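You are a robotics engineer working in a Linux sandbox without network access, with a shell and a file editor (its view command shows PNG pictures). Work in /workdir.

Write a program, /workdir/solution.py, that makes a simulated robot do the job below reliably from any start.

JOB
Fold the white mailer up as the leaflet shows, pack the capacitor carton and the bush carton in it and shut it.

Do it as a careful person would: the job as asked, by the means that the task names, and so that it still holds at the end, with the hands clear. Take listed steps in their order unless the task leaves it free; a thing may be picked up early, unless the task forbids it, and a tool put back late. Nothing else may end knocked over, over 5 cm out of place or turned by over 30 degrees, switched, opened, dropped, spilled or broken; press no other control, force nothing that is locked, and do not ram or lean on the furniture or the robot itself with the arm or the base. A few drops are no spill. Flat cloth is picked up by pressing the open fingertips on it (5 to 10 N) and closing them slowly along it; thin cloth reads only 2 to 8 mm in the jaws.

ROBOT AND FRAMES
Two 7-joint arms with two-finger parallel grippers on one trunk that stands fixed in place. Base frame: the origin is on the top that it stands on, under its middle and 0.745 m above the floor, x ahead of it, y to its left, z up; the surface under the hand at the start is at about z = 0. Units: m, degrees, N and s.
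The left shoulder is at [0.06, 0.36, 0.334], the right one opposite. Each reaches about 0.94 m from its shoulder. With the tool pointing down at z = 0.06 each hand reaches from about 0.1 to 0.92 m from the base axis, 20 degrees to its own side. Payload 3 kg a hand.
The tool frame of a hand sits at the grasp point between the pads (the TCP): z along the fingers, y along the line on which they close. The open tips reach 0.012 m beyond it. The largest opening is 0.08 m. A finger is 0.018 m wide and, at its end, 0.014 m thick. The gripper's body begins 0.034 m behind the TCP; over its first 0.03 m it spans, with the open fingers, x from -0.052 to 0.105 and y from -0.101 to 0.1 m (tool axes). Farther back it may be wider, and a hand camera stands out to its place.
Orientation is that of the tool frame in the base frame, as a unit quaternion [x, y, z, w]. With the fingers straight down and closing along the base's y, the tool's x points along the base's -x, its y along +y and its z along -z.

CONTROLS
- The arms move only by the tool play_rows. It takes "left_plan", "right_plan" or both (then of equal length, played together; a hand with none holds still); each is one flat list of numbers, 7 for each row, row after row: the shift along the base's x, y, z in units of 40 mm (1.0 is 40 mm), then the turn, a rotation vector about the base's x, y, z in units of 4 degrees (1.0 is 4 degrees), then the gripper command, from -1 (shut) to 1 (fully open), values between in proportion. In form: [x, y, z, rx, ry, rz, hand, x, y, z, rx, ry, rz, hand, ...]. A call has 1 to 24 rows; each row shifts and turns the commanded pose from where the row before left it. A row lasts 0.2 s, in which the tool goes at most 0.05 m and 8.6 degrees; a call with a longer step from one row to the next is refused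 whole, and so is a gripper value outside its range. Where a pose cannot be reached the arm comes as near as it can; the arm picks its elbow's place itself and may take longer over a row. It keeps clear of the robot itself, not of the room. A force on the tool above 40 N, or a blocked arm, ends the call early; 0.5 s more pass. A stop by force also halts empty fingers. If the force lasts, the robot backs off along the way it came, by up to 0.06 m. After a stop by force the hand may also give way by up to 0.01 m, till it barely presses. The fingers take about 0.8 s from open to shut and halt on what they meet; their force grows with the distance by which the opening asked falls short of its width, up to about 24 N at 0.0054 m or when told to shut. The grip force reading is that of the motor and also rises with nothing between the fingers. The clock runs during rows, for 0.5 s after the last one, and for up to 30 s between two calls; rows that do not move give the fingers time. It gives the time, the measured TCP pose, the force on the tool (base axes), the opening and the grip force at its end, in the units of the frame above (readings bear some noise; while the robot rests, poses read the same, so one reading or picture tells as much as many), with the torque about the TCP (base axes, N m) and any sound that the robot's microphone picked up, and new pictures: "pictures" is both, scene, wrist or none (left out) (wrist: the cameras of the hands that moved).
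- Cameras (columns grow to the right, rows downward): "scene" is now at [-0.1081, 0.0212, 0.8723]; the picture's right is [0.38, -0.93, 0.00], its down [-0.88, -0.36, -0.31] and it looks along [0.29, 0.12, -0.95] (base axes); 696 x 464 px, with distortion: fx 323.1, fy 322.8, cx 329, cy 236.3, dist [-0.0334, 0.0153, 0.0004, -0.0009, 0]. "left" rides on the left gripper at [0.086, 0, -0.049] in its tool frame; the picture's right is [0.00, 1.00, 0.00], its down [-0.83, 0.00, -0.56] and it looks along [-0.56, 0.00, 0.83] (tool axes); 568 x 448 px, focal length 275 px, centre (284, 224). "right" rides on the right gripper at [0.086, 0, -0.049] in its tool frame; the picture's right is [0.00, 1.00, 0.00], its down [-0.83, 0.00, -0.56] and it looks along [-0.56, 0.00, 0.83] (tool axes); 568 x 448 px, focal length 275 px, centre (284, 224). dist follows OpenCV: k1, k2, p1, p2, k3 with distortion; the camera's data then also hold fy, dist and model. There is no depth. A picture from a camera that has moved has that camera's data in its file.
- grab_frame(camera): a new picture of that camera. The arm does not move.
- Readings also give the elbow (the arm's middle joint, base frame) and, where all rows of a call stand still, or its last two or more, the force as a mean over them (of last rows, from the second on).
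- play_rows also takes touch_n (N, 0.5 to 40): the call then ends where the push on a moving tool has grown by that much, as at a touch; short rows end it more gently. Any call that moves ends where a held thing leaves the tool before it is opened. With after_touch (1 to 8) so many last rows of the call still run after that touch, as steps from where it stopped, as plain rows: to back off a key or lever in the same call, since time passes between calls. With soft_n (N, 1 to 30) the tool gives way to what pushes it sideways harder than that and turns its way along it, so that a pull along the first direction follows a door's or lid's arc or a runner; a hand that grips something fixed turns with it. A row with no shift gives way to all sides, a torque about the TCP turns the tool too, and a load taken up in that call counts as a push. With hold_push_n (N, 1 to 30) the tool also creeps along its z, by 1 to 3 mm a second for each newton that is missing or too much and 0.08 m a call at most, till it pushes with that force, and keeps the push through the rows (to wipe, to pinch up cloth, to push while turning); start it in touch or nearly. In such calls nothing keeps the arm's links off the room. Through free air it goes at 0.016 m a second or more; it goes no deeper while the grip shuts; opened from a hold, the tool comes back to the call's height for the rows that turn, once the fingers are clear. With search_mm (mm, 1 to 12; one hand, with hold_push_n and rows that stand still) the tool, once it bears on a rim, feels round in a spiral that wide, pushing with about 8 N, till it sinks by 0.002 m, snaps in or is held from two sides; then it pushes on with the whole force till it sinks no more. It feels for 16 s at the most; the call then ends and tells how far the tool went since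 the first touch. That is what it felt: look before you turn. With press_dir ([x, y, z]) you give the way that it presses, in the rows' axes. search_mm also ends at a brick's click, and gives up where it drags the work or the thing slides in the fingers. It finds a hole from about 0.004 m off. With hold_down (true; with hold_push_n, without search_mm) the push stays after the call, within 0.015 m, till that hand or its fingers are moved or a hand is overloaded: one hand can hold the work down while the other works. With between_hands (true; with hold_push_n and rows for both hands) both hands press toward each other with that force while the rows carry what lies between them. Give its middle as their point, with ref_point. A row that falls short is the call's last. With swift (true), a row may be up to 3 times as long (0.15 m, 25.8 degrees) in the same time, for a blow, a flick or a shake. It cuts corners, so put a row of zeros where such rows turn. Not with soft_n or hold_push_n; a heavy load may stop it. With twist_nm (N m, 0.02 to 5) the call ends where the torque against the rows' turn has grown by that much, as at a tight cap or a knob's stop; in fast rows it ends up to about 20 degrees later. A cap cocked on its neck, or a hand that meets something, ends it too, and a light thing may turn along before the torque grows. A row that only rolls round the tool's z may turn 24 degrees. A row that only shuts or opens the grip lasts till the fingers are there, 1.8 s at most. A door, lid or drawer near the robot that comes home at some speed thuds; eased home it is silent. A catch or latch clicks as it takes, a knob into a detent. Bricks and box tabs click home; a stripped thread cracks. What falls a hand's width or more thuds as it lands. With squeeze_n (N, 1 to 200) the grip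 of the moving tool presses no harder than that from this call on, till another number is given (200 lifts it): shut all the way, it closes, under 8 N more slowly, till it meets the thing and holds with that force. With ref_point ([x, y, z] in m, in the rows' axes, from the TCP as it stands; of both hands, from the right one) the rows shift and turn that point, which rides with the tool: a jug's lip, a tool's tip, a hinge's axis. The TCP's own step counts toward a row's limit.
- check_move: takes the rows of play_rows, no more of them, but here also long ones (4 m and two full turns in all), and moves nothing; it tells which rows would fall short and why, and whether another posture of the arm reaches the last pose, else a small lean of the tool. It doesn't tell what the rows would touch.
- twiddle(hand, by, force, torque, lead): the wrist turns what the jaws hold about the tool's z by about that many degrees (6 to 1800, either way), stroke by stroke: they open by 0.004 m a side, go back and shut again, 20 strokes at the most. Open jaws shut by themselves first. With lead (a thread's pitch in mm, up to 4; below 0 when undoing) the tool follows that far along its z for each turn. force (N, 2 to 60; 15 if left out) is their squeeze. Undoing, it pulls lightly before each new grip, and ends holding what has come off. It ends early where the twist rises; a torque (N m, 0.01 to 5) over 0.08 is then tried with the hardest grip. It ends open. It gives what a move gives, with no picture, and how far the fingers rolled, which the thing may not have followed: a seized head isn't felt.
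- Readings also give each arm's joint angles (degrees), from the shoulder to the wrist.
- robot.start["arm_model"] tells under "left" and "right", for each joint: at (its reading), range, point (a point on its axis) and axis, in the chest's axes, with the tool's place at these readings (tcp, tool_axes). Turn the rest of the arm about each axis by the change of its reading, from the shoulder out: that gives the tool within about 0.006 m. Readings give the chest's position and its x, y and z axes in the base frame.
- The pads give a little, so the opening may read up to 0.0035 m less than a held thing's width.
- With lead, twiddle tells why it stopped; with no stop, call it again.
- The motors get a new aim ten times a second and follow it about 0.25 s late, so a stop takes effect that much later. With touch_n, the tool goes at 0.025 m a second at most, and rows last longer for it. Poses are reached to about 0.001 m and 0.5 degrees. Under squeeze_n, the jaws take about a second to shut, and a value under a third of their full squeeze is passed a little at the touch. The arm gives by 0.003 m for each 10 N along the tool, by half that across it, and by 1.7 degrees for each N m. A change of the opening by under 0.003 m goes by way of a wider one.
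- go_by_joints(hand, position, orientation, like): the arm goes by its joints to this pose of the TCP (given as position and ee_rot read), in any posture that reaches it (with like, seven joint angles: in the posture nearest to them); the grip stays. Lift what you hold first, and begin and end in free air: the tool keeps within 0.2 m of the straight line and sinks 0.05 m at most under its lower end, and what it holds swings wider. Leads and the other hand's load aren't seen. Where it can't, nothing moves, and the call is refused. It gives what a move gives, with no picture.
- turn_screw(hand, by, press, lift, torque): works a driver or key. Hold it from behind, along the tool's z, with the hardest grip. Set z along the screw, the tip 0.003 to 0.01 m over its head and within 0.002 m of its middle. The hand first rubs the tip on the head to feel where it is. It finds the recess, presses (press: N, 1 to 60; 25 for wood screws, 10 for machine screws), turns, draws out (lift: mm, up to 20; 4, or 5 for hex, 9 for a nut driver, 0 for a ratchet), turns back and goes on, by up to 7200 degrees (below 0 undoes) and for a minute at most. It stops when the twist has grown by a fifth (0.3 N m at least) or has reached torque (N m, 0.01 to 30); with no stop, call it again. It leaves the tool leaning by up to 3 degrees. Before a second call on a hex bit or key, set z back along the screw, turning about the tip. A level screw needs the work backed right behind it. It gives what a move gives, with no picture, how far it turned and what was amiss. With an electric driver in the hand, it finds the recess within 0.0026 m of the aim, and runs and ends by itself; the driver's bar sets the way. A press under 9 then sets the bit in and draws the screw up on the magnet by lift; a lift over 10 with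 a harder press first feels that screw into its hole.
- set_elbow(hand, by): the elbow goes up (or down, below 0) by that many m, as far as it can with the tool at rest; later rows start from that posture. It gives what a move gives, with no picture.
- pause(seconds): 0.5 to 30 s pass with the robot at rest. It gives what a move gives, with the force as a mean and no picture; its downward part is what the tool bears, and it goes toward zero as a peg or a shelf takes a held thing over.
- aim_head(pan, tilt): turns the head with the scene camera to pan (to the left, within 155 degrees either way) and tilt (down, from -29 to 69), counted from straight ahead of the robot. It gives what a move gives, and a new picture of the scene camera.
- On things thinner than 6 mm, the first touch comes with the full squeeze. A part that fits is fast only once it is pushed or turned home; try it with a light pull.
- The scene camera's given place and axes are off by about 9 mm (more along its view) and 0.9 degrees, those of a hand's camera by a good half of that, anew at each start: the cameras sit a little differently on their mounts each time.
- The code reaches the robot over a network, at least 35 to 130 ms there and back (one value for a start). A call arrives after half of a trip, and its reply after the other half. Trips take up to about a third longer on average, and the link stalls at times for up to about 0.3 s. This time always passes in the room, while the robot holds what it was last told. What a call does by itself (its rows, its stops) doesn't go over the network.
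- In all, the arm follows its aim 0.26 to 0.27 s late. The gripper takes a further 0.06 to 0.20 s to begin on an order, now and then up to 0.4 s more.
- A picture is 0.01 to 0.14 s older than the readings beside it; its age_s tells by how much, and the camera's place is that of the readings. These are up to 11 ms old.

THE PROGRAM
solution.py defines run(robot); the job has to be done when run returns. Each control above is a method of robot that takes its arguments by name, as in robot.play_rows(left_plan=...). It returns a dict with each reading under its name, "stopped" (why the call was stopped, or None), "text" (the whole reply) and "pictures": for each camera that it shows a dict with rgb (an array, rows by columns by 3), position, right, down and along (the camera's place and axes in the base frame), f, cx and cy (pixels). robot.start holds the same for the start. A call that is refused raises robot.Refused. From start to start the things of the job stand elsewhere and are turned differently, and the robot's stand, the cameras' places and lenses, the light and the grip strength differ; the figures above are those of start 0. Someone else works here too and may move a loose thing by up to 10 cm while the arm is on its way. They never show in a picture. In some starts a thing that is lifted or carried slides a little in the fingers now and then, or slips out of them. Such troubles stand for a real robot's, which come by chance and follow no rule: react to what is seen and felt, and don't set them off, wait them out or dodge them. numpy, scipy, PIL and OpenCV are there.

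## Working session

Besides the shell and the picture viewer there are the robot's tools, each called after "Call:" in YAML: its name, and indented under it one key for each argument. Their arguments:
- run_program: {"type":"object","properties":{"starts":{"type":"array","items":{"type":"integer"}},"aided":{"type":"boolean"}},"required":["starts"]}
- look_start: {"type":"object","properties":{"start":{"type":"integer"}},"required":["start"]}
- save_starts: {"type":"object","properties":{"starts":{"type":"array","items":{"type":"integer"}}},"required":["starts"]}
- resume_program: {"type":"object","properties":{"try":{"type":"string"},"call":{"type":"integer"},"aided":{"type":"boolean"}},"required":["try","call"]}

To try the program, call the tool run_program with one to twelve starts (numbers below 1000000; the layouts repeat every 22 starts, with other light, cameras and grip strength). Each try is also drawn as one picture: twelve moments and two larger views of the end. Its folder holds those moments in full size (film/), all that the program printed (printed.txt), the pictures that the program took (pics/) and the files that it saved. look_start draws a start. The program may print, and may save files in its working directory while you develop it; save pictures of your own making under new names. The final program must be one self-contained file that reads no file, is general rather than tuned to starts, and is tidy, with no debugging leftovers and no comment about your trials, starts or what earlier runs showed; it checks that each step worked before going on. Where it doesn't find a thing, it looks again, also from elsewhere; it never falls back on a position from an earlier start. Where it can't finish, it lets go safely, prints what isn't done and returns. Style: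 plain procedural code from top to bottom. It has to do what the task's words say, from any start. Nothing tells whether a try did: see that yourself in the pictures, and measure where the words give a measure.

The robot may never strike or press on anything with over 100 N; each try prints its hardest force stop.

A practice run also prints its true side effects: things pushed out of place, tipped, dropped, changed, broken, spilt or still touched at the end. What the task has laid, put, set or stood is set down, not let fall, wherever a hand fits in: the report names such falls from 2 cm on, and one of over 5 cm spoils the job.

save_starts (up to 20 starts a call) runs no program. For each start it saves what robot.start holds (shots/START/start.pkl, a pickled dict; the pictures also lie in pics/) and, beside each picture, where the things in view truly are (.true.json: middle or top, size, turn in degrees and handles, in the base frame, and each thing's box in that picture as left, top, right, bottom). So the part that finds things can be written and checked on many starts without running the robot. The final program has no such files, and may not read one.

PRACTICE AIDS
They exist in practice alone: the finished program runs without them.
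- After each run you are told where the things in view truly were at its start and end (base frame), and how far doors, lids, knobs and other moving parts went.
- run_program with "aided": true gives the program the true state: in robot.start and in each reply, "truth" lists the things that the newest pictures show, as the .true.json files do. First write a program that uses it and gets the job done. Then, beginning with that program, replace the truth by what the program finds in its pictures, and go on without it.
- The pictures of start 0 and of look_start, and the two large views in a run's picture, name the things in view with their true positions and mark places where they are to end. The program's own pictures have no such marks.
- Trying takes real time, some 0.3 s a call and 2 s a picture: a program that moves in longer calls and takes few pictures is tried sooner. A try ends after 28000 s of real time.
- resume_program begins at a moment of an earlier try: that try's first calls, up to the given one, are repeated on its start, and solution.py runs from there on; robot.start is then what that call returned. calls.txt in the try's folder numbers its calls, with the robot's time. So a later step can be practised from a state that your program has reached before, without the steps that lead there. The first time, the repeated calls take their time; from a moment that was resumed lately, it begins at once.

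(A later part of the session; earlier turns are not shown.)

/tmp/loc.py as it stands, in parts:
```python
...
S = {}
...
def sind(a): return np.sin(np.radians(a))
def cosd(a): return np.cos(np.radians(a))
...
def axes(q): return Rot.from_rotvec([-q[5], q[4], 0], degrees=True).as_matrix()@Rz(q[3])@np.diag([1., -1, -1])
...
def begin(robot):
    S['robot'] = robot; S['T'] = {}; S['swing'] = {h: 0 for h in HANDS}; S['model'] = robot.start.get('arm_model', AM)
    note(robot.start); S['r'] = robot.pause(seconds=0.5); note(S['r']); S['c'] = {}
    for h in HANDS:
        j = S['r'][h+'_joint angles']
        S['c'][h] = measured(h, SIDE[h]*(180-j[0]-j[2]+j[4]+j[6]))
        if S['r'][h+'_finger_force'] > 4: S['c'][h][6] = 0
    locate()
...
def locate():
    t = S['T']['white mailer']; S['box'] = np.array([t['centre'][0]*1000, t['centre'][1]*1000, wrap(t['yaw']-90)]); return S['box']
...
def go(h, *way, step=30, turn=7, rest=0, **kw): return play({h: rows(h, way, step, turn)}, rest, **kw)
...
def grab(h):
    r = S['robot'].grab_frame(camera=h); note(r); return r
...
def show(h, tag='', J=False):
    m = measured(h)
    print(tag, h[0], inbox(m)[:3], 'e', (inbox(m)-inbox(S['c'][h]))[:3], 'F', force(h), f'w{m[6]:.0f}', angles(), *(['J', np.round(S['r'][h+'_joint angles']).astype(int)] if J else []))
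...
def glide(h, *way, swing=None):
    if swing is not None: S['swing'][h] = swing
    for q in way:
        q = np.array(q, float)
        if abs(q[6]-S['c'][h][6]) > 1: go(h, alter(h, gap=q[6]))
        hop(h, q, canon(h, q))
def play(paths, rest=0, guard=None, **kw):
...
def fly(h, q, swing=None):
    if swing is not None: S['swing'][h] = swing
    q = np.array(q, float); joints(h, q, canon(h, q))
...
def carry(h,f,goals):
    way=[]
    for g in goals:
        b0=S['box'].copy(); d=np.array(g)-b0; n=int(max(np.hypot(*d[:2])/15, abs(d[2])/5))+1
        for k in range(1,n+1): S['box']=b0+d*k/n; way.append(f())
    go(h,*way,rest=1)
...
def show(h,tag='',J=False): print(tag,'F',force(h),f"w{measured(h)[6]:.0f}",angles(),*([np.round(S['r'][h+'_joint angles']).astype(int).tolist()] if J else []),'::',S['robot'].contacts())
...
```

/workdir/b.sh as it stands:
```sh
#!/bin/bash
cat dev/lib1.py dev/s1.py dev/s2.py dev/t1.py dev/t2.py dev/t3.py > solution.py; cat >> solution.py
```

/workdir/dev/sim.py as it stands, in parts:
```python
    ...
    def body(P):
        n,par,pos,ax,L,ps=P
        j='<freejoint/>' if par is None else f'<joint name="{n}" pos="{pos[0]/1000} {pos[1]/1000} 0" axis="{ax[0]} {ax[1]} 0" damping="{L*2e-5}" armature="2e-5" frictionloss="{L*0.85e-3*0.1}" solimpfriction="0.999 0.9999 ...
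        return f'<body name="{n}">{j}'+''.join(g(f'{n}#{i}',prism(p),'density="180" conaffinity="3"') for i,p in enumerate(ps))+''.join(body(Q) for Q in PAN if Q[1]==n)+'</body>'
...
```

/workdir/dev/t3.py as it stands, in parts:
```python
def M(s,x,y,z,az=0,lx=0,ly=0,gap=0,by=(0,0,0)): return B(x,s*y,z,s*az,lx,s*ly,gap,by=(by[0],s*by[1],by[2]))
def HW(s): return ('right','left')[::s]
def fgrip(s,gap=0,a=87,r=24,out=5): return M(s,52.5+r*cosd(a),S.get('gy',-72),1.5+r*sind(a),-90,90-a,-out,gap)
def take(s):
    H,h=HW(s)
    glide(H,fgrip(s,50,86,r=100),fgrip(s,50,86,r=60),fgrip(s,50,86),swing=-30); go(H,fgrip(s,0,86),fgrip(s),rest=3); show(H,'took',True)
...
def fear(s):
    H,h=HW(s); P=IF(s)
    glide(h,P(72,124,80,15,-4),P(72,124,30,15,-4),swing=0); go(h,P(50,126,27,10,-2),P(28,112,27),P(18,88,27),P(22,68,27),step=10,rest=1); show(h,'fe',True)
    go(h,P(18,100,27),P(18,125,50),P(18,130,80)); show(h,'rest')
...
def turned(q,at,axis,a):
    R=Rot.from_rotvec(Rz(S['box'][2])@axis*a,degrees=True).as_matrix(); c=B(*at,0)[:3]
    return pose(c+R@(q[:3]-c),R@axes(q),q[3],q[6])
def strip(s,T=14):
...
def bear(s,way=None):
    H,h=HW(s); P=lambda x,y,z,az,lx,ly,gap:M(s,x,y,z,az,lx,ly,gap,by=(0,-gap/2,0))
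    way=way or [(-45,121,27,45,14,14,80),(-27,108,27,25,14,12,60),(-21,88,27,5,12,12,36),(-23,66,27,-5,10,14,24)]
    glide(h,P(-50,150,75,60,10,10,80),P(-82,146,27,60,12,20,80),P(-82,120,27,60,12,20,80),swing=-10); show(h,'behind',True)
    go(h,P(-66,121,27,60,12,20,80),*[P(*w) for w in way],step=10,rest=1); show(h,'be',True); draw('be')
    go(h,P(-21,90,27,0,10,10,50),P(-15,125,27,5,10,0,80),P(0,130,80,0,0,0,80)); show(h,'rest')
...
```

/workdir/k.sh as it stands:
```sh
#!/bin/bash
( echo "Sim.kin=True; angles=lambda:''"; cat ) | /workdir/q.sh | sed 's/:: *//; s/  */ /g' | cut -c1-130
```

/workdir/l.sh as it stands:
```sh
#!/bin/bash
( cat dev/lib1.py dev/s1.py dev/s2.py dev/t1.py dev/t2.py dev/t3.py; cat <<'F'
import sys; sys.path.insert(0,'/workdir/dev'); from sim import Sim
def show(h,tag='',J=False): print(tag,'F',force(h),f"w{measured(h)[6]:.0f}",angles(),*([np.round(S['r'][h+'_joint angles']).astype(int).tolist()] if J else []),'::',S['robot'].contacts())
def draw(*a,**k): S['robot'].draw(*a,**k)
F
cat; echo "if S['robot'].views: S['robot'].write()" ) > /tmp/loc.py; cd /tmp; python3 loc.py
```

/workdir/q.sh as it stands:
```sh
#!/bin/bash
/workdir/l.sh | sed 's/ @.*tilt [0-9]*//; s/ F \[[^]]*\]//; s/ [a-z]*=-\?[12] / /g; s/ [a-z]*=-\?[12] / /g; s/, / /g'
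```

View /tmp/v.png

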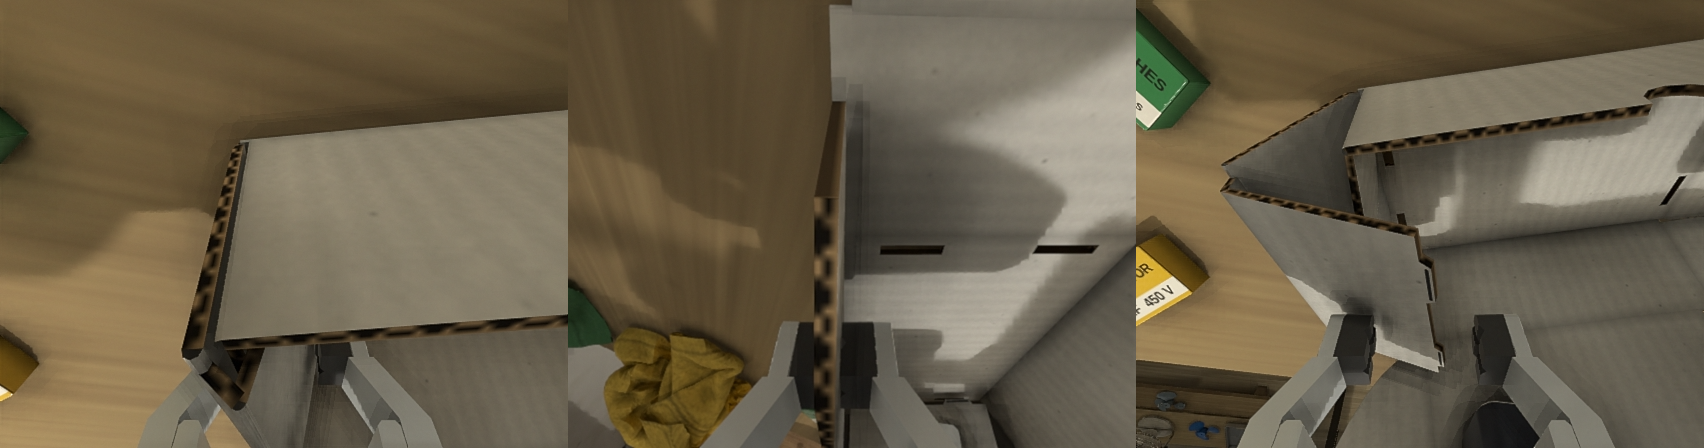

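```bash
cd /workdir && cat >> dev/t3.py <<'E'
def duo(fs,goal,n=16):
    b0=S['box'].copy(); way={h:[] for h in fs}
    for k in np.linspace(0,1,n+1)[1:]:
        S['box']=b0+(np.array(goal)-b0)*k
        for h in fs: way[h].append(fs[h]())
    play(way,1)
E
cat > /tmp/m.py <<'E'
def main():
    S['box']=np.array([247,-77,0.]); S['c']['left'][6]=36; s=1; H,h=HW(s)
    P=lambda y,z,gap=36,ly=0:M(s,-2,y,z,0,0,ly,gap,by=(0,gap/2+14,0))
    fs={H:lambda:fgrip(1),h:lambda:P(84,110)}
    duo(fs,(175,-10,0)); show(h,'175',True); show(H,'',True)
    for x in (150,130,115,108): duo(fs,(x,-10,0),4); show(h,x,True); show(H,'',True)
    grab('scene')
    go(h,P(75,105),P(60,92),P(48,76),P(42,60),step=8,rest=1); show(h,'b',True)
    go(h,P(41,40),P(41,26),step=8,rest=1); show(h,'d',True)
    go(h,*[P(77-k,24,k) for k in (31,26,21,16)],rest=2); show(h,'near'); go(h,P(66,24,11),rest=3); show(h,'11')
    go(h,P(66,18,11),step=2,rest=1); show(h,'down'); go(h,P(70.5,18,0),rest=3); show(h,'pinch')
    go(h,P(52,20,36),rest=3); go(h,P(52,80,36)); show(h,'end'); grab('left')
E
./b.sh < /tmp/m.py; grep -n "^11[5-9]" runs/080_start0/calls.txt | cut -c1-150
```

```text
115:115 259.6 s play_rows
116:116 262.0 s play_rows
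117:117 266.4 s play_rows
118:118 268.2 s play_rows
119:119 270.1 s play_rows
```

Call:
resume_program:
  try: "080_start0"
  call: 117
  aided: true

```text
start 0: the program ran to its end; ended at 272 s after 3 calls; force stops 0; side effects: spares mailer front is still touched; spares mailer right inner is still touched; picture: runs/083_start0/film.png
truly, at the start (base frame, m): white mailer middle [0.19, -0.055, 0.002], turned 111.0 degrees; capacitor carton middle [0.035, 0.228, 0.009], turned -47.0 degrees; white mailer inside top [0.187, -0.057, 0.003], turned 111.0 degrees; bush carton middle [0.17, 0.215, 0.009], turned -129.0 degrees; mailer leaflet middle [0.495, -0.199, 0.133], turned -80.0 degrees; yellow t-shirt middle [0.311, 0.308, 0.032], its own corners (two of the hem, then the upper outer ends) [[0.29, 0.365, 0.001], [0.337, 0.315, 0.001], [0.301, 0.202, 0.004], [0.275, 0.28, 0.001]], the middle of its top edge [0.278, 0.293, 0.059], 18% lying open; switch base leaflet middle [0.579, 0.662, 0.468], turned -90.0 degrees; green shorts middle [0.601, 0.264, 0.031], its own corners (two of the hem, then the upper outer ends) [[0.638, 0.233, 0.001], [0.675, 0.33, 0.002], [0.484, 0.33, 0.002], [0.559, 0.211, 0.002]], the middle of its top edge [0.5, 0.178, 0.001], 22% lying open; white mailer left front ear middle [0.304, -0.127, 0.002], turned to -0.0 degrees (shut 90.0, open 0.0); white mailer front wall middle [0.267, -0.026, 0.002], turned to 0.0 degrees (shut 90.0, open 0.0); white mailer right front ear middle [0.227, 0.075, 0.002], turned to -0.0 degrees (shut 90.0, open 0.0); white mailer left outer wall middle [0.233, -0.165, 0.002], turned to -0.0 degrees (shut 90.0, open 0.0); white mailer left wall top middle [0.245, -0.196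, 0.002], turned to 0.0 degrees (shut 90.0, open 0.0); white mailer left inner wall middle [0.256, -0.226, 0.002], turned to 0.0 degrees (shut 90.0, open 0.0)
truly, at the end (base frame, m): white mailer middle [0.17, -0.011, 0.002], turned 90.0 degrees; capacitor carton middle [0.035, 0.228, 0.009], turned -47.0 degrees; white mailer inside top [0.166, -0.011, 0.003], turned 90.0 degrees; bush carton middle [0.17, 0.215, 0.009], turned -129.0 degrees; white mailer left front ear middle [0.223, -0.119, 0.03], turned to 0.5 degrees (shut 90.0, open 0.0); white mailer right inner wall middle [0.171, 0.075, 0.096], turned to 4.0 degrees (shut 90.0, open 0.0); white mailer right wall top middle [0.171, 0.08, 0.064], turned to 8.6 degrees (shut 90.0, open 0.0); white mailer front wall middle [0.224, -0.011, 0.031], turned to 87.7 degrees (shut 90.0, open 0.0); white mailer left outer wall middle [0.17, -0.129, 0.002], turned to 0.8 degrees (shut 90.0, open 0.0); white mailer right outer wall middle [0.171, 0.079, 0.031], turned to 87.3 degrees (shut 90.0, open 0.0); white mailer right front ear middle [0.202, 0.075, 0.031], turned to 89.2 degrees (shut 90.0, open 0.0); white mailer left wall top middle [0.17, -0.161, 0.002], turned to 1.3 degrees (shut 90.0, open 0.0); white mailer right back ear middle [0.127, 0.075, 0.037], turned to 88.1 degrees (shut 90.0, open 0.0); white mailer right lid wing middle [0.071, 0.089, 0.101], turned to -0.6 degrees (shut 90.0, open 0.0); white mailer left back ear middle [0.105, -0.118, 0.027], turned to -0.0 degrees (shut 90.0, open 0.0); white mailer left inner wall middle [0.169, -0.194, 0.004], turned to 1.3 degrees (shut 90.0, open 0.0)
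truly, parts that move: white mailer left front ear turns from 90 (shut) to 0 (open) degrees: -0 at the start, -0 to 0.7 on the way, 0.5 at the end; white mailer front wall turns from 90 (shut) to 0 (open) degrees: 0 at the start, 0 to 87.7 on the way, 87.7 at the end; white mailer right front ear turns from 90 (shut) to 0 (open) degrees: -0 at the start, -0 to 139.8 on the way, 89.2 at the end; white mailer left outer wall turns from 90 (shut) to 0 (open) degrees: -0 at the start, -0 to 2.5 on the way, 0.8 at the end; white mailer left wall top turns from 90 (shut) to 0 (open) degrees: 0 at the start, -0.4 to 2.1 on the way, 1.3 at the end; white mailer left inner wall turns from 90 (shut) to 0 (open) degrees: 0 at the start, 0 to 1.7 on the way, 1.3 at the end; white mailer right lid wing turns from 90 (shut) to 0 (open) degrees: -0.6 at the start, -0.6 to -0.6 on the way, -0.6 at the end; white mailer right wall top turns from 90 (shut) to 0 (open) degrees: 0 at the start, 0 to 13.9 on the way, 8.6 at the end
175 l [ -0.1 116.6 110.2] e [1.9 0.6 0.2] F [-1.4  1.5 -0.3] w36 F=88 |+ fe=89 be=88 o=87 t=9 i=4 |- o=1 t=1 i=1 @[176. -11.   2.] 0 tilt 0 J [112 -30 -64 174 -56  33 -78]
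 r [ 54.3 -71.1  26. ] e [0.5 0.9 0.5] F [ 0.2 -3.1 10.6] w3 F=88 |+ fe=89 be=88 o=87 t=9 i=4 |- o=1 t=1 i=1 @[176. -11.   2.] 0 tilt 0 J [ 31  14  18 168 -21  -3 -21]
   !! ["left hand out of reach, approached as far as the arm can: row 1 (row 1: the arm would meet the robot's body; short by 0.007 m and 0.0 degrees)"]
ABORT at [223.5 -81.1  26.2 -90.4   2.3  -5.1   2.7] r [ 73.5 -71.1  26.2] e [19.7  0.9  0.7] F [ 2.7 -1.6  7.7] w3 F=88 |+ fe=89 be=88 o=87 t=9 i=4 |- o=1 t=1 i=1 @[170. -11.   2.] 0 tilt 0 J [ 33  14  17 168 -20  -4 -20]
ABORT at [175.  106.4 110.3   0.1  -0.1  -0.   35.7] l [ 25.  116.4 110.3] e [27.   0.4  0.3] F [0.1 0.3 0.2] w36 F=88 |+ fe=89 be=88 o=87 t=9 i=4 |- o=1 t=1 i=1 @[170. -11.   2.] 0 tilt 0 J [112 -30 -64 174 -56  33 -78]
```

```bash
cd /workdir && cat > /tmp/m.py <<'E'
def main():
    S['box']=np.array([247,-77,0.]); S['c']['left'][6]=36; s=1; H,h=HW(s)
    P=lambda y,z,gap=36,ly=0:M(s,-2,y,z,0,0,ly,gap,by=(0,gap/2+14,0))
    go(h,P(75,105),P(62,94),step=8); show(h,'a',True)
    fs={H:lambda:fgrip(1,out=0),h:lambda:P(62,94)}
    duo(fs,(175,-20,0)); show(h,'175',True); show(H,'',True)
    for x in (140,118,108): duo(fs,(x,-15,0),4); show(h,x,True); show(H,'',True)
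    grab('scene')
    go(h,P(48,76),P(42,60),step=8,rest=1); show(h,'b',True)
    go(h,P(41,40),P(41,26),step=8,rest=1); show(h,'d',True)
    go(h,*[P(77-k,24,k) for k in (31,26,21,16)],rest=2); show(h,'near'); go(h,P(66,24,11),rest=3); show(h,'11')
    go(h,P(66,18,11),step=2,rest=1); show(h,'down'); go(h,P(70.5,18,0),rest=3); show(h,'pinch')
    go(h,P(52,20,36),rest=3); go(h,P(52,80,36)); show(h,'end'); grab('left')
E
./b.sh < /tmp/m.py
```

```text
(no output)
```

Call:
resume_program:
  try: "080_start0"
  call: 117
  aided: true

```text
start 0: the program ran to its end; ended at 293 s after 16 calls; force stops 0; side effects: spares mailer front is still touched; spares mailer back is still touched; picture: runs/084_start0/film.png
truly, at the start (base frame, m): white mailer middle [0.19, -0.055, 0.002], turned 111.0 degrees; capacitor carton middle [0.035, 0.228, 0.009], turned -47.0 degrees; white mailer inside top [0.187, -0.057, 0.003], turned 111.0 degrees; bush carton middle [0.17, 0.215, 0.009], turned -129.0 degrees; mailer leaflet middle [0.495, -0.199, 0.133], turned -80.0 degrees; yellow t-shirt middle [0.311, 0.308, 0.032], its own corners (two of the hem, then the upper outer ends) [[0.29, 0.365, 0.001], [0.337, 0.315, 0.001], [0.301, 0.202, 0.004], [0.275, 0.28, 0.001]], the middle of its top edge [0.278, 0.293, 0.059], 18% lying open; switch base leaflet middle [0.579, 0.662, 0.468], turned -90.0 degrees; green shorts middle [0.601, 0.264, 0.031], its own corners (two of the hem, then the upper outer ends) [[0.638, 0.233, 0.001], [0.675, 0.33, 0.002], [0.484, 0.33, 0.002], [0.559, 0.211, 0.002]], the middle of its top edge [0.5, 0.178, 0.001], 22% lying open; white mailer left front ear middle [0.304, -0.127, 0.002], turned to -0.0 degrees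 (shut 90.0, open 0.0); white mailer front wall middle [0.267, -0.026, 0.002], turned to 0.0 degrees (shut 90.0, open 0.0); white mailer right front ear middle [0.227, 0.075, 0.002], turned to -0.0 degrees (shut 90.0, open 0.0); white mailer left outer wall middle [0.233, -0.165, 0.002], turned to -0.0 degrees (shut 90.0, open 0.0); white mailer left wall top middle [0.245, -0.196, 0.002], turned to 0.0 degrees (shut 90.0, open 0.0); white mailer left inner wall middle [0.256, -0.226, 0.002], turned to 0.0 degrees (shut 90.0, open 0.0)
truly, at the end (base frame, m): white mailer middle [0.109, -0.014, 0.002], turned 90.0 degrees; capacitor carton middle [0.035, 0.228, 0.009], turned -47.0 degrees; white mailer inside top [0.105, -0.014, 0.003], turned 90.0 degrees; bush carton middle [0.17, 0.215, 0.009], turned -129.0 degrees; white mailer right wall top middle [0.109, 0.071, 0.061], turned to 77.9 degrees (shut 90.0, open 0.0); white mailer left front ear middle [0.162, -0.122, 0.03], turned to 0.5 degrees (shut 90.0, open 0.0); white mailer right inner wall middle [0.109, 0.068, 0.033], turned to 101.2 degrees (shut 90.0, open 0.0); white mailer right outer wall middle [0.109, 0.075, 0.031], turned to 89.6 degrees (shut 90.0, open 0.0); white mailer right lid wing middle [0.045, 0.085, 0.111], turned to -0.6 degrees (shut 90.0, open 0.0); white mailer right back ear middle [0.076, 0.072, 0.032], turned to 89.4 degrees (shut 90.0, open 0.0); white mailer right front ear middle [0.14, 0.071, 0.031], turned to 89.4 degrees (shut 90.0, open 0.0); white mailer front wall middle [0.163, -0.014, 0.031], turned to 87.2 degrees (shut 90.0, open 0.0); white mailer left outer wall middle [0.108, -0.132, 0.002], turned to 0.7 degrees (shut 90.0, open 0.0); white mailer left wall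 top middle [0.108, -0.165, 0.002], turned to 1.2 degrees (shut 90.0, open 0.0); white mailer lid middle [0.045, -0.013, 0.111], turned to 0.9 degrees (shut 90.0, open 0.0); white mailer left back ear middle [0.053, -0.121, 0.029], turned to -0.0 degrees (shut 90.0, open 0.0)
truly, parts that move: white mailer left front ear turns from 90 (shut) to 0 (open) degrees: -0 at the start, -0 to 0.5 on the way, 0.5 at the end; white mailer front wall turns from 90 (shut) to 0 (open) degrees: 0 at the start, 0 to 87.6 on the way, 87.2 at the end; white mailer right front ear turns from 90 (shut) to 0 (open) degrees: -0 at the start, -0 to 90.1 on the way, 89.4 at the end; white mailer left outer wall turns from 90 (shut) to 0 (open) degrees: -0 at the start, -0 to 0.8 on the way, 0.7 at the end; white mailer left wall top turns from 90 (shut) to 0 (open) degrees: 0 at the start, 0 to 1.3 on the way, 1.2 at the end; white mailer left inner wall turns from 90 (shut) to 0 (open) degrees: 0 at the start, 0 to 1.3 on the way, 1.3 at the end; white mailer right inner wall turns from 90 (shut) to 0 (open) degrees: 5.1 at the start, 5.1 to 103.1 on the way, 101.2 at the end; white mailer right wall top turns from 90 (shut) to 0 (open) degrees: 9.9 at the start, 9.9 to 89.5 on the way, 77.9 at the end
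87 |+ fe=90 be=91 o=90 t=28 i=12 |- o=1 t=1 i=1 @[176. -20.   2.] 0 tilt 0 J [  69   -9   -1  173   -1   16 -111]
 r [ 54.1 -71.7  26.1] e [0.4 0.3 0.6] F [-0.6  0.5 -0.5] w3 F=87 |+ fe=90 be=91 o=90 t=28 i=12 |- o=1 t=1 i=1 @[176. -20.   2.] 0 tilt 0 J [ 29  12  19 166 -27   4 -15]
140 l [ 0.  95.1 94.7] e [2.  1.1 0.7] F [-2.   1.4  0.7] w36 F=87 |+ fe=90 be=91 o=90 t=29 i=11 |- o=1 t=1 i=1 @[141. -15.   2.] -1 tilt 0 J [112 -15 -50 174 -36  20 -82]
 r [ 54.1 -71.3  25.6] e [0.4 0.7 0.1] F [ 1.2 -2.  -0.9] w3 F=87 |+ fe=90 be=91 o=90 t=29 i=11 |- o=1 t=1 i=1 @[141. -15.   2.] -1 tilt 0 J [ 36  12  17 168 -28   2  -8]
118 l [-0.6 95.2 94.8] e [1.4 1.2 0.8] F [-1.2  2.7  0.5] w36 F=87 lid=1 |+ fe=90 be=92 o=90 t=29 i=11 |- o=1 t=1 @[119. -14.   2.] 0 tilt 0 J [122 -18 -58 174 -44  22 -72]
 r [ 53.8 -70.9  26. ] e [0.1 1.1 0.5] F [ 2.2 -1.4  5.9] w3 F=87 lid=1 |+ fe=90 be=92 o=90 t=29 i=11 |- o=1 t=1 @[119. -14.   2.] 0 tilt 0 J [ 42  11  15 170 -28   1  -4]
108 l [ 0.2 94.  94.9] e [2.2 0.  0.9] F [0.6 1.6 0.5] w36 F=88 lid=1 |+ fe=90 be=90 o=90 t=30 i=10 |- o=1 t=1 @[110. -15.   2.] 0 tilt 0 J [124 -18 -58 174 -45  22 -70]
 r [ 54.7 -71.4  26. ] e [1.  0.6 0.5] F [ 3.5 -2.3  4.3] w3 F=88 lid=1 |+ fe=90 be=90 o=90 t=30 i=10 |- o=1 t=1 @[110. -15.   2.] 0 tilt 0 J [ 45  11  14 170 -28   1  -3]
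b l [ 0.1 73.2 61.1] e [ 2.1 -0.8  1.1] F [0.1 0.1 2.4] w36 F=87 B=83 lid=1 |+ fe=90 be=90 o=90 t=83 i=10 |- o=1 t=1 @[109. -15.   2.] 0 tilt 0 J [ 158    1  -74  172   11    8 -107]
d l [-0.6 73.6 26.7] e [1.4 0.6 0.7] F [-0.5 -2.   1. ] w36 F=87 B=84 |+ fe=90 be=90 o=90 t=90 i=54 |- o=1 t=1 @[109. -15.   2.] 0 tilt 0 J [  96   11   -4  168   40    2 -129]
near l [-0.7 83.5 25.8] e [1.3 0.5 1.8] F [-0.2 -0.6 -0.1] w18 F=87 B=84 |+ fe=89 be=89 o=89 t=81 i=87 |- o=1 t=1 @[109. -13.   1.] 0 tilt 0
   !! ['stopped in row 4 (left hand): the held thing left the tool; the commanded pose is now the measured one']
11 l [-0.5 86.2 26.1] e [0. 0. 0.] F [-1.3  2.5  3.4] w14 F=87 B=84 |+ fe=89 be=89 o=90 t=76 i=103 |- o=1 t=1 @[109. -14.   2.] 0 tilt 0
down l [-2.3 85.5 17.8] e [-0.3 -0.  -0.2] F [-1.2  0.2  0.1] w12 F=87 B=84 |+ fe=90 be=89 o=90 t=77 i=102 |- o=1 t=1 @[109. -14.   2.] 0 tilt 0
pinch l [-2.4 85.6 17.5] e [-0.4  1.1 -0.5] F [-1.1  3.2  0.2] w9 F=87 B=84 |+ fe=90 be=90 o=90 t=78 i=102 |- o=1 t=1 @[109. -15.   2.] 0 tilt 0
end l [-3.6 85.4 80.5] e [-1.6  1.4  0.5] F [ 0.5 -0.7  0.9] w36 F=87 lid=1 |+ fe=89 be=89 o=90 t=78 i=101 |- o=1 t=1 @[109. -14.   2.] 0 tilt 0
```

```bash
cd /workdir
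cp /tmp/m.py dev/m084.py; grep -n -B2 -A1 MOVED runs/078_start0/printed.txt | cut -c1-200; tail -1 runs/084_start0/calls.txt
cat >> dev/t3.py <<'E'
def latch(s,x=-2):
    H,h=HW(s); P=lambda y,z,gap=36:M(s,x,y,z,0,0,0,gap,by=(0,gap/2+14,0))
    go(h,P(48,76),P(42,60),step=8,rest=1); show(h,'b',True)
    go(h,P(41,40),P(41,24),step=8,rest=1); show(h,'d',True)
    go(h,*[P(77-k,22,k) for k in (31,26,21,16)],rest=2); show(h,'near'); go(h,P(61,16,16),step=2,rest=1); show(h,'down')
    go(h,P(66,16,11),rest=3); show(h,'11'); go(h,P(71,16,0),rest=3); show(h,'pinch')
    go(h,P(53,20,36),rest=3); go(h,P(53,80,36)); show(h,'end')
def roll(s,g=36):
    H,h=HW(s)
    P=lambda y,z,gap=g,ly=0:M(s,np.interp(y,[80,170],[-2,30]),y,z,0,0,ly,gap,by=(0,gap/2+14,0))
    A=lambda a,off=0:P(88+122*cosd(a)+off,122*sind(a)-9)
    go(h,P(180,92),P(202,80),A(32,12),*[A(a) for a in range(40,91,10)],step=15); show(h,90,True)
    go(h,P(75,105),P(62,94),step=8); show(h,'a',True)
E
./q.sh <<'E'
pk={'front wall':160,'back wall':160}; pk.update({'right '+n:170.5 for n in ('front ear','back ear','outer wall','wall top','inner wall')})
begin(Sim((200,30,15),pk)); S['gy']=-64
fly('left',[260,200,130,100,0,0,80]); take(-1); fly('right',[260,-160,150,-40,0,0,80]); bear(-1); fear(-1); strip(-1); roll(-1); latch(-1)
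E
```

```text
5-grip l [-48.8 106.3 118.1] e [-0.4 -0.2  0.4] F [-1.3  4.6  6.4] w3 F=75 lid=2 |+ |- @[ 292. -108.    2.] 0 tilt 0
6-away r [ 100.4 -190.7  130.9] e [1.4 1.3 0.9] F [-1.4  0.1 -1.1] w80 B=88 lid=4 |+ |- @[ 296. -109.    2.] 1 tilt 0 J [-13 -14  28 167  16  26   0]
7:   MOVED mailer leaflet [0.495, -0.199, 0.133] [0.529, -0.197, 0.133]
8-carried l [-48.7 105.9 186.8] e [-0.3 -0.6 -1. ] F [-1.1  0.8  0.7] w3 B=50 lid=2 |+ fe=1 w=1 |- @[ 215. -110.   36.] -7 tilt 40 J [ 66 -20   6 167  40  20 -62]
133 292.7 s grab_frame
took w3 F=87 B=83 |+ fe=90 be=90 o=90 t=90 i=90 |- [34 13 10 170 -30 -6 -3] ::  !Lj4:182 !Lpole:1 !~l:7 !Lshirt:1
behind w80 F=87 B=79 lid=-3 |+ fe=90 be=90 o=90 t=90 i=90 |- [-10 28 49 171 -23 -6 -76] :: R.block/-wing:1.5 !Rj4:177 !~r:9
be w24 F=87 B=82 |+ fe=90 be=90 o=90 t=90 i=90 |- be=122 [-3 29 46 159 -51 5 -108] :: R.block/-wing:0.6 R.block/lid:0.2 R.body/-wing:1.2 R.tip+/-backear:1.9 !gap11L.blockR.body
rest w80 F=87 B=82 |+ fe=90 be=90 o=90 t=90 i=90 |- be=68 :: R.tip+/-backear:1.4 !gap6L.blockR.body
fe w80 F=87 B=82 |+ fe=90 be=90 o=90 t=90 i=90 |- fe=139 be=68 [54 13 1 164 -3 4 -136] :: R.fin-/-frontear:3.0 R.tip-/-frontear:0.7 !~r:3
rest w80 F=87 B=82 |+ fe=90 be=90 o=90 t=90 i=90 |- fe=78 be=68 :: R.fin-/-frontear:1.9 !Rj4:173
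rolled w3 F=80 B=82 |+ fe=90 be=90 o=90 t=90 i=90 |- fe=78 be=68 [-44 19 62 173 -66 -6 6] ::  !Lshirt:2 !Lj4:173
by w80 F=80 B=82 |+ fe=90 be=90 o=90 t=90 i=90 |- fe=78 be=68 [57 -10 -7 173 24 13 -167] ::  !R-SHORT:3 !Rj4:174
35 w80 F=80 B=82 |+ fe=90 be=90 o=90 t=90 i=90 |- fe=78 be=68 o=15 t=6 i=5 ::  !Rj4:173
60 w80 F=87 B=80 |+ fe=90 be=90 o=90 t=90 i=90 |- fe=85 be=80 o=53 t=7 i=6 [48 -3 9 165 2 18 -140] ::  !Lj4:173 !Lshirt:2
86 w36 F=87 B=80 |+ fe=90 be=90 o=90 t=90 i=90 |- fe=89 be=87 o=79 t=7 i=6 [50 -4 11 162 2 22 -136] ::  !gap15L.wristR.body
rest w36 F=87 B=80 |+ fe=90 be=90 o=90 t=90 i=90 |- fe=83 be=75 o=40 ::  !gap14L.wristR.body !Rj4:173
90 w36 F=87 B=80 |+ fe=90 be=90 o=90 t=90 i=90 |- fe=89 be=89 o=85 t=6 i=5 [50 -11 10 170 5 21 -141] ::  !Rj4:174 !R-SHORT:23
a w36 F=87 B=80 |+ fe=90 be=90 o=90 t=90 i=90 |- fe=90 be=90 o=90 t=30 i=9 [50 -4 12 167 3 17 -136] :: 
b w36 F=87 B=80 |+ fe=90 be=90 o=90 t=90 i=90 |- fe=90 be=90 o=90 t=85 i=9 [50 6 12 163 -6 11 -127] ::  !gap15L.wristR.body
d w36 F=87 B=80 |+ fe=90 be=90 o=90 t=90 i=90 |- fe=90 be=90 o=90 t=94 i=51 [56 14 5 161 -14 5 -121] ::  !gap13L.blockR.body
near w16 F=87 B=81 |+ fe=90 be=90 o=90 t=90 i=90 |- fe=90 be=90 o=89 t=94 i=76 ::  !gap13L.blockR.body
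down w16 F=87 B=81 |+ fe=90 be=90 o=90 t=90 i=90 |- fe=90 be=90 o=89 t=94 i=78 :: R.body/-walltop:0.5 !gap13L.blockR.body
11 w11 F=87 B=81 |+ fe=90 be=90 o=90 t=90 i=90 |- fe=90 be=90 o=89 t=92 i=86 :: R.body/-walltop:1.4 -inner/floor:0.8 !gap13L.blockR.body
pinch w8 F=87 B=81 |+ fe=90 be=90 o=90 t=90 i=90 |- fe=90 be=90 o=89 t=91 i=90 :: R.body/-walltop:2.2 -inner/floor:0.9 !gap13L.blockR.body
end w36 F=87 B=81 |+ fe=90 be=90 o=90 t=90 i=90 |- fe=84 be=78 o=46 t=53 i=50 :: R.body/-walltop:0.7 R.tip+/-walltop:1.1 -inner/floor:0.5 !gap13L.blockR.body
```

```bash
cd /workdir && cat >> dev/t3.py <<'E'
def roll(s):
    H,h=HW(s)
    def P(y,z):
        k=np.interp(y,[80,170],[0,1]); gap=36*(1-k); return M(s,-2+32*k,y,z,0,0,-6*k,gap,by=(0,gap/2+14,0))
    A=lambda a,off=0:P(88+122*cosd(a)+off,122*sind(a)-9)
    go(h,P(180,98),P(202,84),A(32,12),*[A(a) for a in range(40,91,10)],step=15); show(h,90,True)
    go(h,P(75,105),P(62,94),step=8); show(h,'a',True)
E
cat > /tmp/m.py <<'E'
def main():
    S['c']['left'][6]=36; S['box']=np.array([108,-15,0.]); W=lambda:M(1,-2,85,80,0,0,0,36)
    duo({'right':lambda:fgrip(1,out=0),'left':W},(225,-30,0),8); show('left','out',True)
    glide('left',[270,110,140,60,0,0,50],swing=0); carry('right',lambda:fgrip(1,out=0),[(225,12,12)])
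    go('right',fgrip(1,30,out=0),rest=2); go('right',fgrip(1,30,r=80,out=0)); glide('right',[290,-150,130,-40,0,0,80],swing=0); show('right','free',True); locate()
    S['gy']=-64; take(-1); bear(-1); fear(-1); strip(-1); roll(-1); latch(-1); grab('right')
E
( cat /tmp/m.py; cat <<'E'
pk={'front wall':160,'back wall':160}; pk.update({'right '+n:170.5 for n in ('front ear','back ear','outer wall','wall top','inner wall')})
begin(Sim((108,-15,0),pk)); locate=lambda:0
fly('left',M(1,-2,85,80,0,0,0,36)); fly('right',fgrip(1,out=0),-30); main()
E
) | ./k.sh; ./b.sh < /tmp/m.py
```

```text
out w36 [73 0 -11 166 0 15 -118] !Lj4:175 !gap22L.bodyR.wrist
free w80 [42 -18 0 172 0 26 -98] !gap22L.bodyR.wrist !Rleaf:9
took w0 [24 15 18 164 -29 -1 -7] !~l:10 !Lpole:2 !Lshirt:1
behind w80 [-16 28 50 172 -23 -6 -79] !~r:9 !R-SHORT:3 !Rj4:174
be w24 [-8 28 47 161 -50 4 -111] !gap12L.bodyR.body
rest w80 !gap6L.blockR.body
fe w80 [50 12 1 165 -4 3 -138] !~r:3 !Rleaf:4
rest w80 !Rj4:174
rolled w0 [-46 23 70 171 -39 -1 -18] !Rj4:173 !Lpole:0 !Lshirt:2
by w80 [51 -11 -5 174 24 14 -170] !R-SHORT:8 !Rj4:174
35 w80 !Rj4:173
60 w80 [42 -4 11 166 2 18 -142] !Lpole:0 !Lshirt:2
86 w36 [43 -5 13 163 3 22 -138] !gap13L.wristR.body
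rest w36 !gap29L.blockR.body !Rj4:173
90 w33 [40 -12 16 170 8 22 -144] !Rj4:173
a w36 [39 -5 19 168 6 17 -139] 
b w36 [39 5 18 164 -9 11 -127] !gap18L.wristR.body
d w36 [47 14 7 162 -22 4 -116] !gap13L.wristR.body
near w16 !gap13L.blockR.body
down w16 !gap13L.blockR.body
11 w11 !gap13L.blockR.body
pinch w0 !gap13L.blockR.body
end w36 !gap23L.blockR.body
```

Call:
resume_program:
  try: "084_start0"
  call: 133
  aided: true

```text
start 0: the program ran to its end; ended at 397 s after 61 calls; force stops 0; side effects: spares mailer front is still touched; picture: runs/085_start0/film.png
truly, at the start (base frame, m): white mailer middle [0.19, -0.055, 0.002], turned 111.0 degrees; capacitor carton middle [0.035, 0.228, 0.009], turned -47.0 degrees; white mailer inside top [0.187, -0.057, 0.003], turned 111.0 degrees; bush carton middle [0.17, 0.215, 0.009], turned -129.0 degrees; mailer leaflet middle [0.495, -0.199, 0.133], turned -80.0 degrees; yellow t-shirt middle [0.311, 0.308, 0.032], its own corners (two of the hem, then the upper outer ends) [[0.29, 0.365, 0.001], [0.337, 0.315, 0.001], [0.301, 0.202, 0.004], [0.275, 0.28, 0.001]], the middle of its top edge [0.278, 0.293, 0.059], 18% lying open; switch base leaflet middle [0.579, 0.662, 0.468], turned -90.0 degrees; green shorts middle [0.601, 0.264, 0.031], its own corners (two of the hem, then the upper outer ends) [[0.638, 0.233, 0.001], [0.675, 0.33, 0.002], [0.484, 0.33, 0.002], [0.559, 0.211, 0.002]], the middle of its top edge [0.5, 0.178, 0.001], 22% lying open; white mailer left front ear middle [0.304, -0.127, 0.002], turned to -0.0 degrees (shut 90.0, open 0.0); white mailer front wall middle [0.267, -0.026, 0.002], turned to 0.0 degrees (shut 90.0, open 0.0); white mailer right front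 ear middle [0.227, 0.075, 0.002], turned to -0.0 degrees (shut 90.0, open 0.0); white mailer left outer wall middle [0.233, -0.165, 0.002], turned to -0.0 degrees (shut 90.0, open 0.0); white mailer left wall top middle [0.245, -0.196, 0.002], turned to 0.0 degrees (shut 90.0, open 0.0); white mailer left inner wall middle [0.256, -0.226, 0.002], turned to 0.0 degrees (shut 90.0, open 0.0)
truly, at the end (base frame, m): white mailer middle [0.226, 0.009, 0.002], turned 102.0 degrees; capacitor carton middle [0.035, 0.228, 0.009], turned -47.0 degrees; white mailer inside top [0.222, 0.008, 0.003], turned 102.0 degrees; bush carton middle [0.17, 0.215, 0.009], turned -129.0 degrees; white mailer right front ear middle [0.239, 0.099, 0.031], turned to 89.4 degrees (shut 90.0, open 0.0); white mailer right inner wall middle [0.209, 0.089, 0.033], turned to 101.2 degrees (shut 90.0, open 0.0); white mailer right outer wall middle [0.208, 0.096, 0.031], turned to 89.6 degrees (shut 90.0, open 0.0); white mailer right wall top middle [0.208, 0.093, 0.061], turned to 78.0 degrees (shut 90.0, open 0.0); white mailer front wall middle [0.279, 0.02, 0.031], turned to 86.7 degrees (shut 90.0, open 0.0); white mailer left lid wing middle [0.178, -0.102, 0.11], turned to -1.3 degrees (shut 90.0, open 0.0); white mailer left back ear middle [0.21, -0.093, 0.032], turned to 58.8 degrees (shut 90.0, open 0.0); white mailer left front ear middle [0.277, -0.075, 0.031], turned to 70.6 degrees (shut 90.0, open 0.0); white mailer right back ear middle [0.176, 0.086, 0.032], turned to 89.4 degrees (shut 90.0, open 0.0); white mailer left outer wall middle [0.25, -0.106, 0.003], turned to 3.6 degrees (shut 90.0, open 0.0); white mailer lid middle [0.159, -0.005, 0.11], turned to -1.6 degrees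 (shut 90.0, open 0.0); white mailer left wall top middle [0.257, -0.138, 0.006], turned to 14.1 degrees (shut 90.0, open 0.0)
truly, parts that move: white mailer left front ear turns from 90 (shut) to 0 (open) degrees: -0 at the start, -0 to 138.9 on the way, 70.6 at the end; white mailer front wall turns from 90 (shut) to 0 (open) degrees: 0 at the start, 0 to 87.6 on the way, 86.7 at the end; white mailer right front ear turns from 90 (shut) to 0 (open) degrees: -0 at the start, -0 to 90.1 on the way, 89.4 at the end; white mailer left outer wall turns from 90 (shut) to 0 (open) degrees: -0 at the start, -0 to 14.1 on the way, 3.6 at the end; white mailer left wall top turns from 90 (shut) to 0 (open) degrees: 0 at the start, 0 to 14.1 on the way, 14.1 at the end; white mailer left inner wall turns from 90 (shut) to 0 (open) degrees: 0 at the start, -1.2 to 6.8 on the way, -1.2 at the end; white mailer right inner wall turns from 90 (shut) to 0 (open) degrees: 5.1 at the start, 5.1 to 103.1 on the way, 101.2 at the end; white mailer right wall top turns from 90 (shut) to 0 (open) degrees: 9.9 at the start, 9.9 to 89.5 on the way, 78 at the end
78 i=101 |- fe=71 be=62 t=1 i=1 @[223.  20.  73.] 11 tilt 14 J [  27  -12   23  173   41   17 -182]
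35 r [  25.1 -136.6  153.9] e [ 0.1 -0.3  1.1] F [ 0.5 -0.8 -0.6] w80 F=82 |+ fe=89 be=89 o=90 t=78 i=101 |- fe=71 be=62 o=14 t=8 i=7 w=-1 @[224.  20.  73.] 11 tilt 14
60 r [  24.7 -109.6   93.7] e [-0.3 -0.1 -0.3] F [ 0.1 -0.1  0.3] w80 F=87 |+ fe=89 be=90 o=90 t=78 i=101 |- fe=71 be=62 o=4 t=14 i=-1 w=-1 @[226.   9.   2.] 12 tilt 0 J [  15   -5   39  167   11   17 -148]
86 r [ 25.  -79.4 109.8] e [-0.  -0.8 -0.4] F [-0.2 -0.3  0.3] w36 F=87 B=82 lid=-2 |+ fe=89 be=90 o=90 t=78 i=101 |- fe=71 be=62 o=4 w=-1 @[226.   9.   2.] 12 tilt 0 J [  17   -6   41  163   10   22 -144]
rest r [  25.5 -176.1  100.8] e [ 0.5  0.8 -1.4] F [ 0.   0.2 -0.5] w36 F=87 |+ fe=89 be=89 o=90 t=78 i=101 |- fe=71 be=62 o=4 t=14 i=-1 w=-1 @[226.   9.   2.] 12 tilt 0
90 r [   2.  -119.5  112.5] e [ 1.2 -1.1 -0.8] F [ 0.6 -0.2  0.5] w33 F=87 |+ fe=89 be=89 o=90 t=78 i=101 |- fe=71 be=62 o=4 t=14 i=-1 w=-1 @[226.   9.   2.] 12 tilt 0 J [  38  -12   18  170    9   22 -145]
a r [ -1.7 -94.9  93.6] e [ 0.3 -0.9 -0.4] F [-0.6  0.3 -0.4] w36 F=87 lid=-2 |+ fe=89 be=89 o=90 t=78 i=101 |- fe=71 be=62 o=4 t=14 w=-1 @[226.   9.   2.] 12 tilt 0 J [  37   -6   21  168    7   18 -140]
b r [ -1.7 -74.   61. ] e [ 0.3 -0.   1. ] F [-0.8 -0.7  1.1] w36 F=87 B=82 |+ fe=89 be=89 o=90 t=78 i=101 |- fe=71 be=62 o=4 t=14 w=-1 @[226.   9.   2.] 12 tilt 0 J [  37    5   20  165   -8   11 -127]
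d r [ -1.3 -75.   23.6] e [ 0.7 -2.  -0.4] F [-0.7  0.2 -0.2] w36 F=87 B=82 |+ fe=89 be=89 o=90 t=78 i=101 |- fe=71 be=62 o=4 t=14 w=-1 @[226.   9.   2.] 12 tilt 0 J [  45   14    8  162  -24    4 -116]
near r [ -1.5 -83.5  22.2] e [ 0.5 -0.5  0.2] F [-0.2  0.2 -0.3] w16 F=87 B=82 |+ fe=89 be=89 o=90 t=78 i=101 |- fe=71 be=62 o=4 t=14 i=-1 @[226.   9.   2.] 12 tilt 0
down r [ -1.8 -83.8  15.4] e [ 0.2 -0.8 -0.6] F [-0.1  0.7 -0.9] w16 F=87 B=82 |+ fe=89 be=89 o=90 t=78 i=101 |- fe=71 be=62 o=4 t=14 i=-1 @[226.   9.   2.] 12 tilt 0
11 r [ -2.3 -85.9  16.5] e [-0.3 -0.4  0.5] F [-0.2 -0.2  0.4] w11 F=87 B=82 |+ fe=89 be=89 o=90 t=78 i=101 |- fe=71 be=62 o=4 t=14 i=-1 @[226.   9.   2.] 12 tilt 0
pinch r [ -2.6 -84.9  16.5] e [-0.6  0.1  0.5] F [-0. -0.  0.] w0 F=87 B=82 |+ fe=89 be=89 o=90 t=78 i=101 |- fe=71 be=62 o=4 t=14 i=-1 @[226.   9.   2.] 12 tilt 0
end r [ -2.2 -85.   80.4] e [-0.2  0.   0.4] F [-0.2  0.9 -0.4] w36 F=87 lid=-2 |+ fe=89 be=89 o=90 t=78 i=101 |- fe=71 be=59 o=4 t=14 w=-1 @[226.   9.   2.] 12 tilt 0
```

```bash
cd /workdir && head -11 runs/085_start0/printed.txt | sed 's/|+.*|-/|/' | cut -c1-190; grep -n "play_rows\|go_by" runs/085_start0/calls.txt | sed -n '170,190p' | tr '\n' ' '
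```

```text
out l [ 0.3 82.8 80.3] e [ 2.3 -2.2  0.3] F [ 0.1  0.1 -0.1] w36 F=86 lid=1 | o=1 t=1 @[224. -31.   2.] 0 tilt 0 J [ 140    0  -78  165    2   15 -120]
free r [  29.7 -172.4  130.2] e [-0.2 -0.5  0.2] F [-0.2  0.   0.3] w80 F=86 | o=1 t=1 i=1 @[225.  10.   2.] 12 tilt 0 J [ 42 -18   0 172   0  26 -98]
took l [54.1 64.2 25.6] e [0.3 0.2 0.1] F [0.4 0.3 0.6] w3 F=87 B=83 | t=1 i=1 @[225.  10.   2.] 12 tilt 0 J [ 23  16  19 164 -29  -1  -8]
   hop refused it found no way there; nothing moved
behind r [ -46.8 -100.4   26.9] e [ 0.6 -0.5  0.2] F [ 1.1  0.6 -0.1] w80 F=86 | o=1 t=1 i=1 w=-3 @[223.  11.   2.] 11 tilt 0 J [-17  27  49 172 -26  -5 -77]
be r [-23.2 -55.3  30.4] e [ 0.6 -0.9  0.4] F [ 0.9 -0.9  0.1] w24 F=87 B=82 | be=123 o=1 t=1 w=-1 @[224.  11.   2.] 12 tilt 0 J [ -10   29   47  160  -55    5 -108]
rest r [ -0.3 -90.   79.5] e [-0.3 -0.  -0.5] F [ 0.4  0.1 -0.4] w79 F=87 lid=-1 | be=62 o=1 t=1 w=-1 @[225.  10.   2.] 12 tilt 0
fe r [  21.1 -116.4   27.1] e [-0.9 -1.4  0.1] F [-0.2 -0.9 -0.8] w79 F=87 | fe=139 be=62 o=1 t=1 i=1 w=-1 @[225.  10.   2.] 12 tilt 0 J [  48   12    1  165   -9    3 -134]
rest r [  17.9 -177.4   79.3] e [-0.1 -0.4 -0.7] F [ 0.4 -1.1 -0.1] w79 F=87 | fe=71 be=62 o=1 t=1 i=1 w=-1 @[225.  10.   2.] 12 tilt 0
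rolled l [58.1 77.3 77.6] e [1.  0.8 1. ] F [-0.2  0.1 -1.2] w3 F=82 B=82 | fe=71 be=62 t=1 i=1 @[224.  20.  73.] 12 tilt 14 J [  21    0   34  164   82   18 -104]
by r [  23.  -167.4  103. ] e [-2.  -1.9  0.9] F [ 1.4 -0.1 -0.3] w79 F=82 B=82 | fe=71 be=62 t=1 i=1 @[223.  20.  73.] 11 tilt 14 J [  27  -12   23  173   41   17 -182]
180:180 373.8 s play_rows 181:181 375.6 s play_rows 182:182 377.9 s play_rows 183:183 382.8 s play_rows 184:184 384.4 s play_rows 185:185 386.4 s play_rows 186:186 388.1 s play_rows 187:187 389.9 s play_rows 188:188 391.2 s play_rows 189:189 392.6 s play_rows 190:190 394.3 s play_rows 191:191 395.7 s play_rows 192:192 396.6 s play_rows 
```

```bash
cd /workdir; tail -4 runs/079_start0/solution.py | cut -c1-300; sed -n '165,180p' runs/085_start0/calls.txt | tr '\n' ' '
```

```text
    go(h,P(-21,90,27,0,10,10,50),P(-15,125,27,5,10,0,80),P(0,130,80,0,0,0,80)); show(h,'rest')
def main():
    S['box']=np.array([250,-75,0.]); strip(1); roll(1); grab('left'); grab('right')
    go('left',alter('left',gap=30,y=S['c']['left'][1]),rest=2); go('left',alter('left',z=120)); show('left','end'); grab('left'); grab('right')
165 342.5 s go_by_joints 166 344.2 s go_by_joints 167 347.5 s play_rows 168 349.3 s play_rows 169 350.6 s go_by_joints 170 352.5 s go_by_joints 171 354.3 s go_by_joints 172 356.1 s go_by_joints 173 357.0 s go_by_joints 174 359.8 s play_rows 175 361.6 s play_rows 176 362.8 s play_rows 177 366.7 s play_rows 178 368.1 s play_rows 179 370.6 s play_rows 180 373.8 s play_rows 
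```

```bash
cd /workdir && cat >> dev/t3.py <<'E'
def strip(s,T=9,L=121.5):
    H,h=HW(s); U=lambda q,t=T:turned(q,(-52.5,0,0),[0,-1,0],t)
    def G(t): q=fgrip(s); q[:3]=U(fgrip(s,a=87-t),t)[:3]; return q
    def P(a,off=0,dz=0,gap=80):
        r=L-a/20; q=M(s,27,88+r*cosd(a)+off,1.5+r*sind(a),0,0,0,gap); q[:3]=U(q)[:3]; q[:3]-=axes(q)@(0,-s*gap/2,-10+dz); return q
    go(H,G(T/2),G(T),rest=1); show(H,'raised',True)
    go(h,P(0,12,60),P(0,12),step=20); show(h,'by',True)
    go(h,P(0,3),P(0),step=2,rest=1); show(h,'on')
    go(h,*[P(a) for a in (3,6,10,15,20)],rest=1); show(h,20)
    go(h,*[P(a) for a in (25,30,35,40,45)],rest=1); show(h,45)
    go(h,*[P(a,dz=(45-a)/5,gap=g) for a,g in ((52,80),(60,70),(68,55),(76,40),(86,36))],step=12,rest=1); show(h,86,True)
    go(h,*[P(a,gap=36) for a in (70,55,40)],P(38,5,4,36),P(38,10,35,36),step=20); show(h,'rest'); go(H,G(0))
E
cat > /tmp/m.py <<'E'
def main():
    S['gy']=-64; S['c']['right'][6]=80; strip(-1); roll(-1); latch(-1); grab('right')
E
./b.sh < /tmp/m.py
```

```text
(no output)
```

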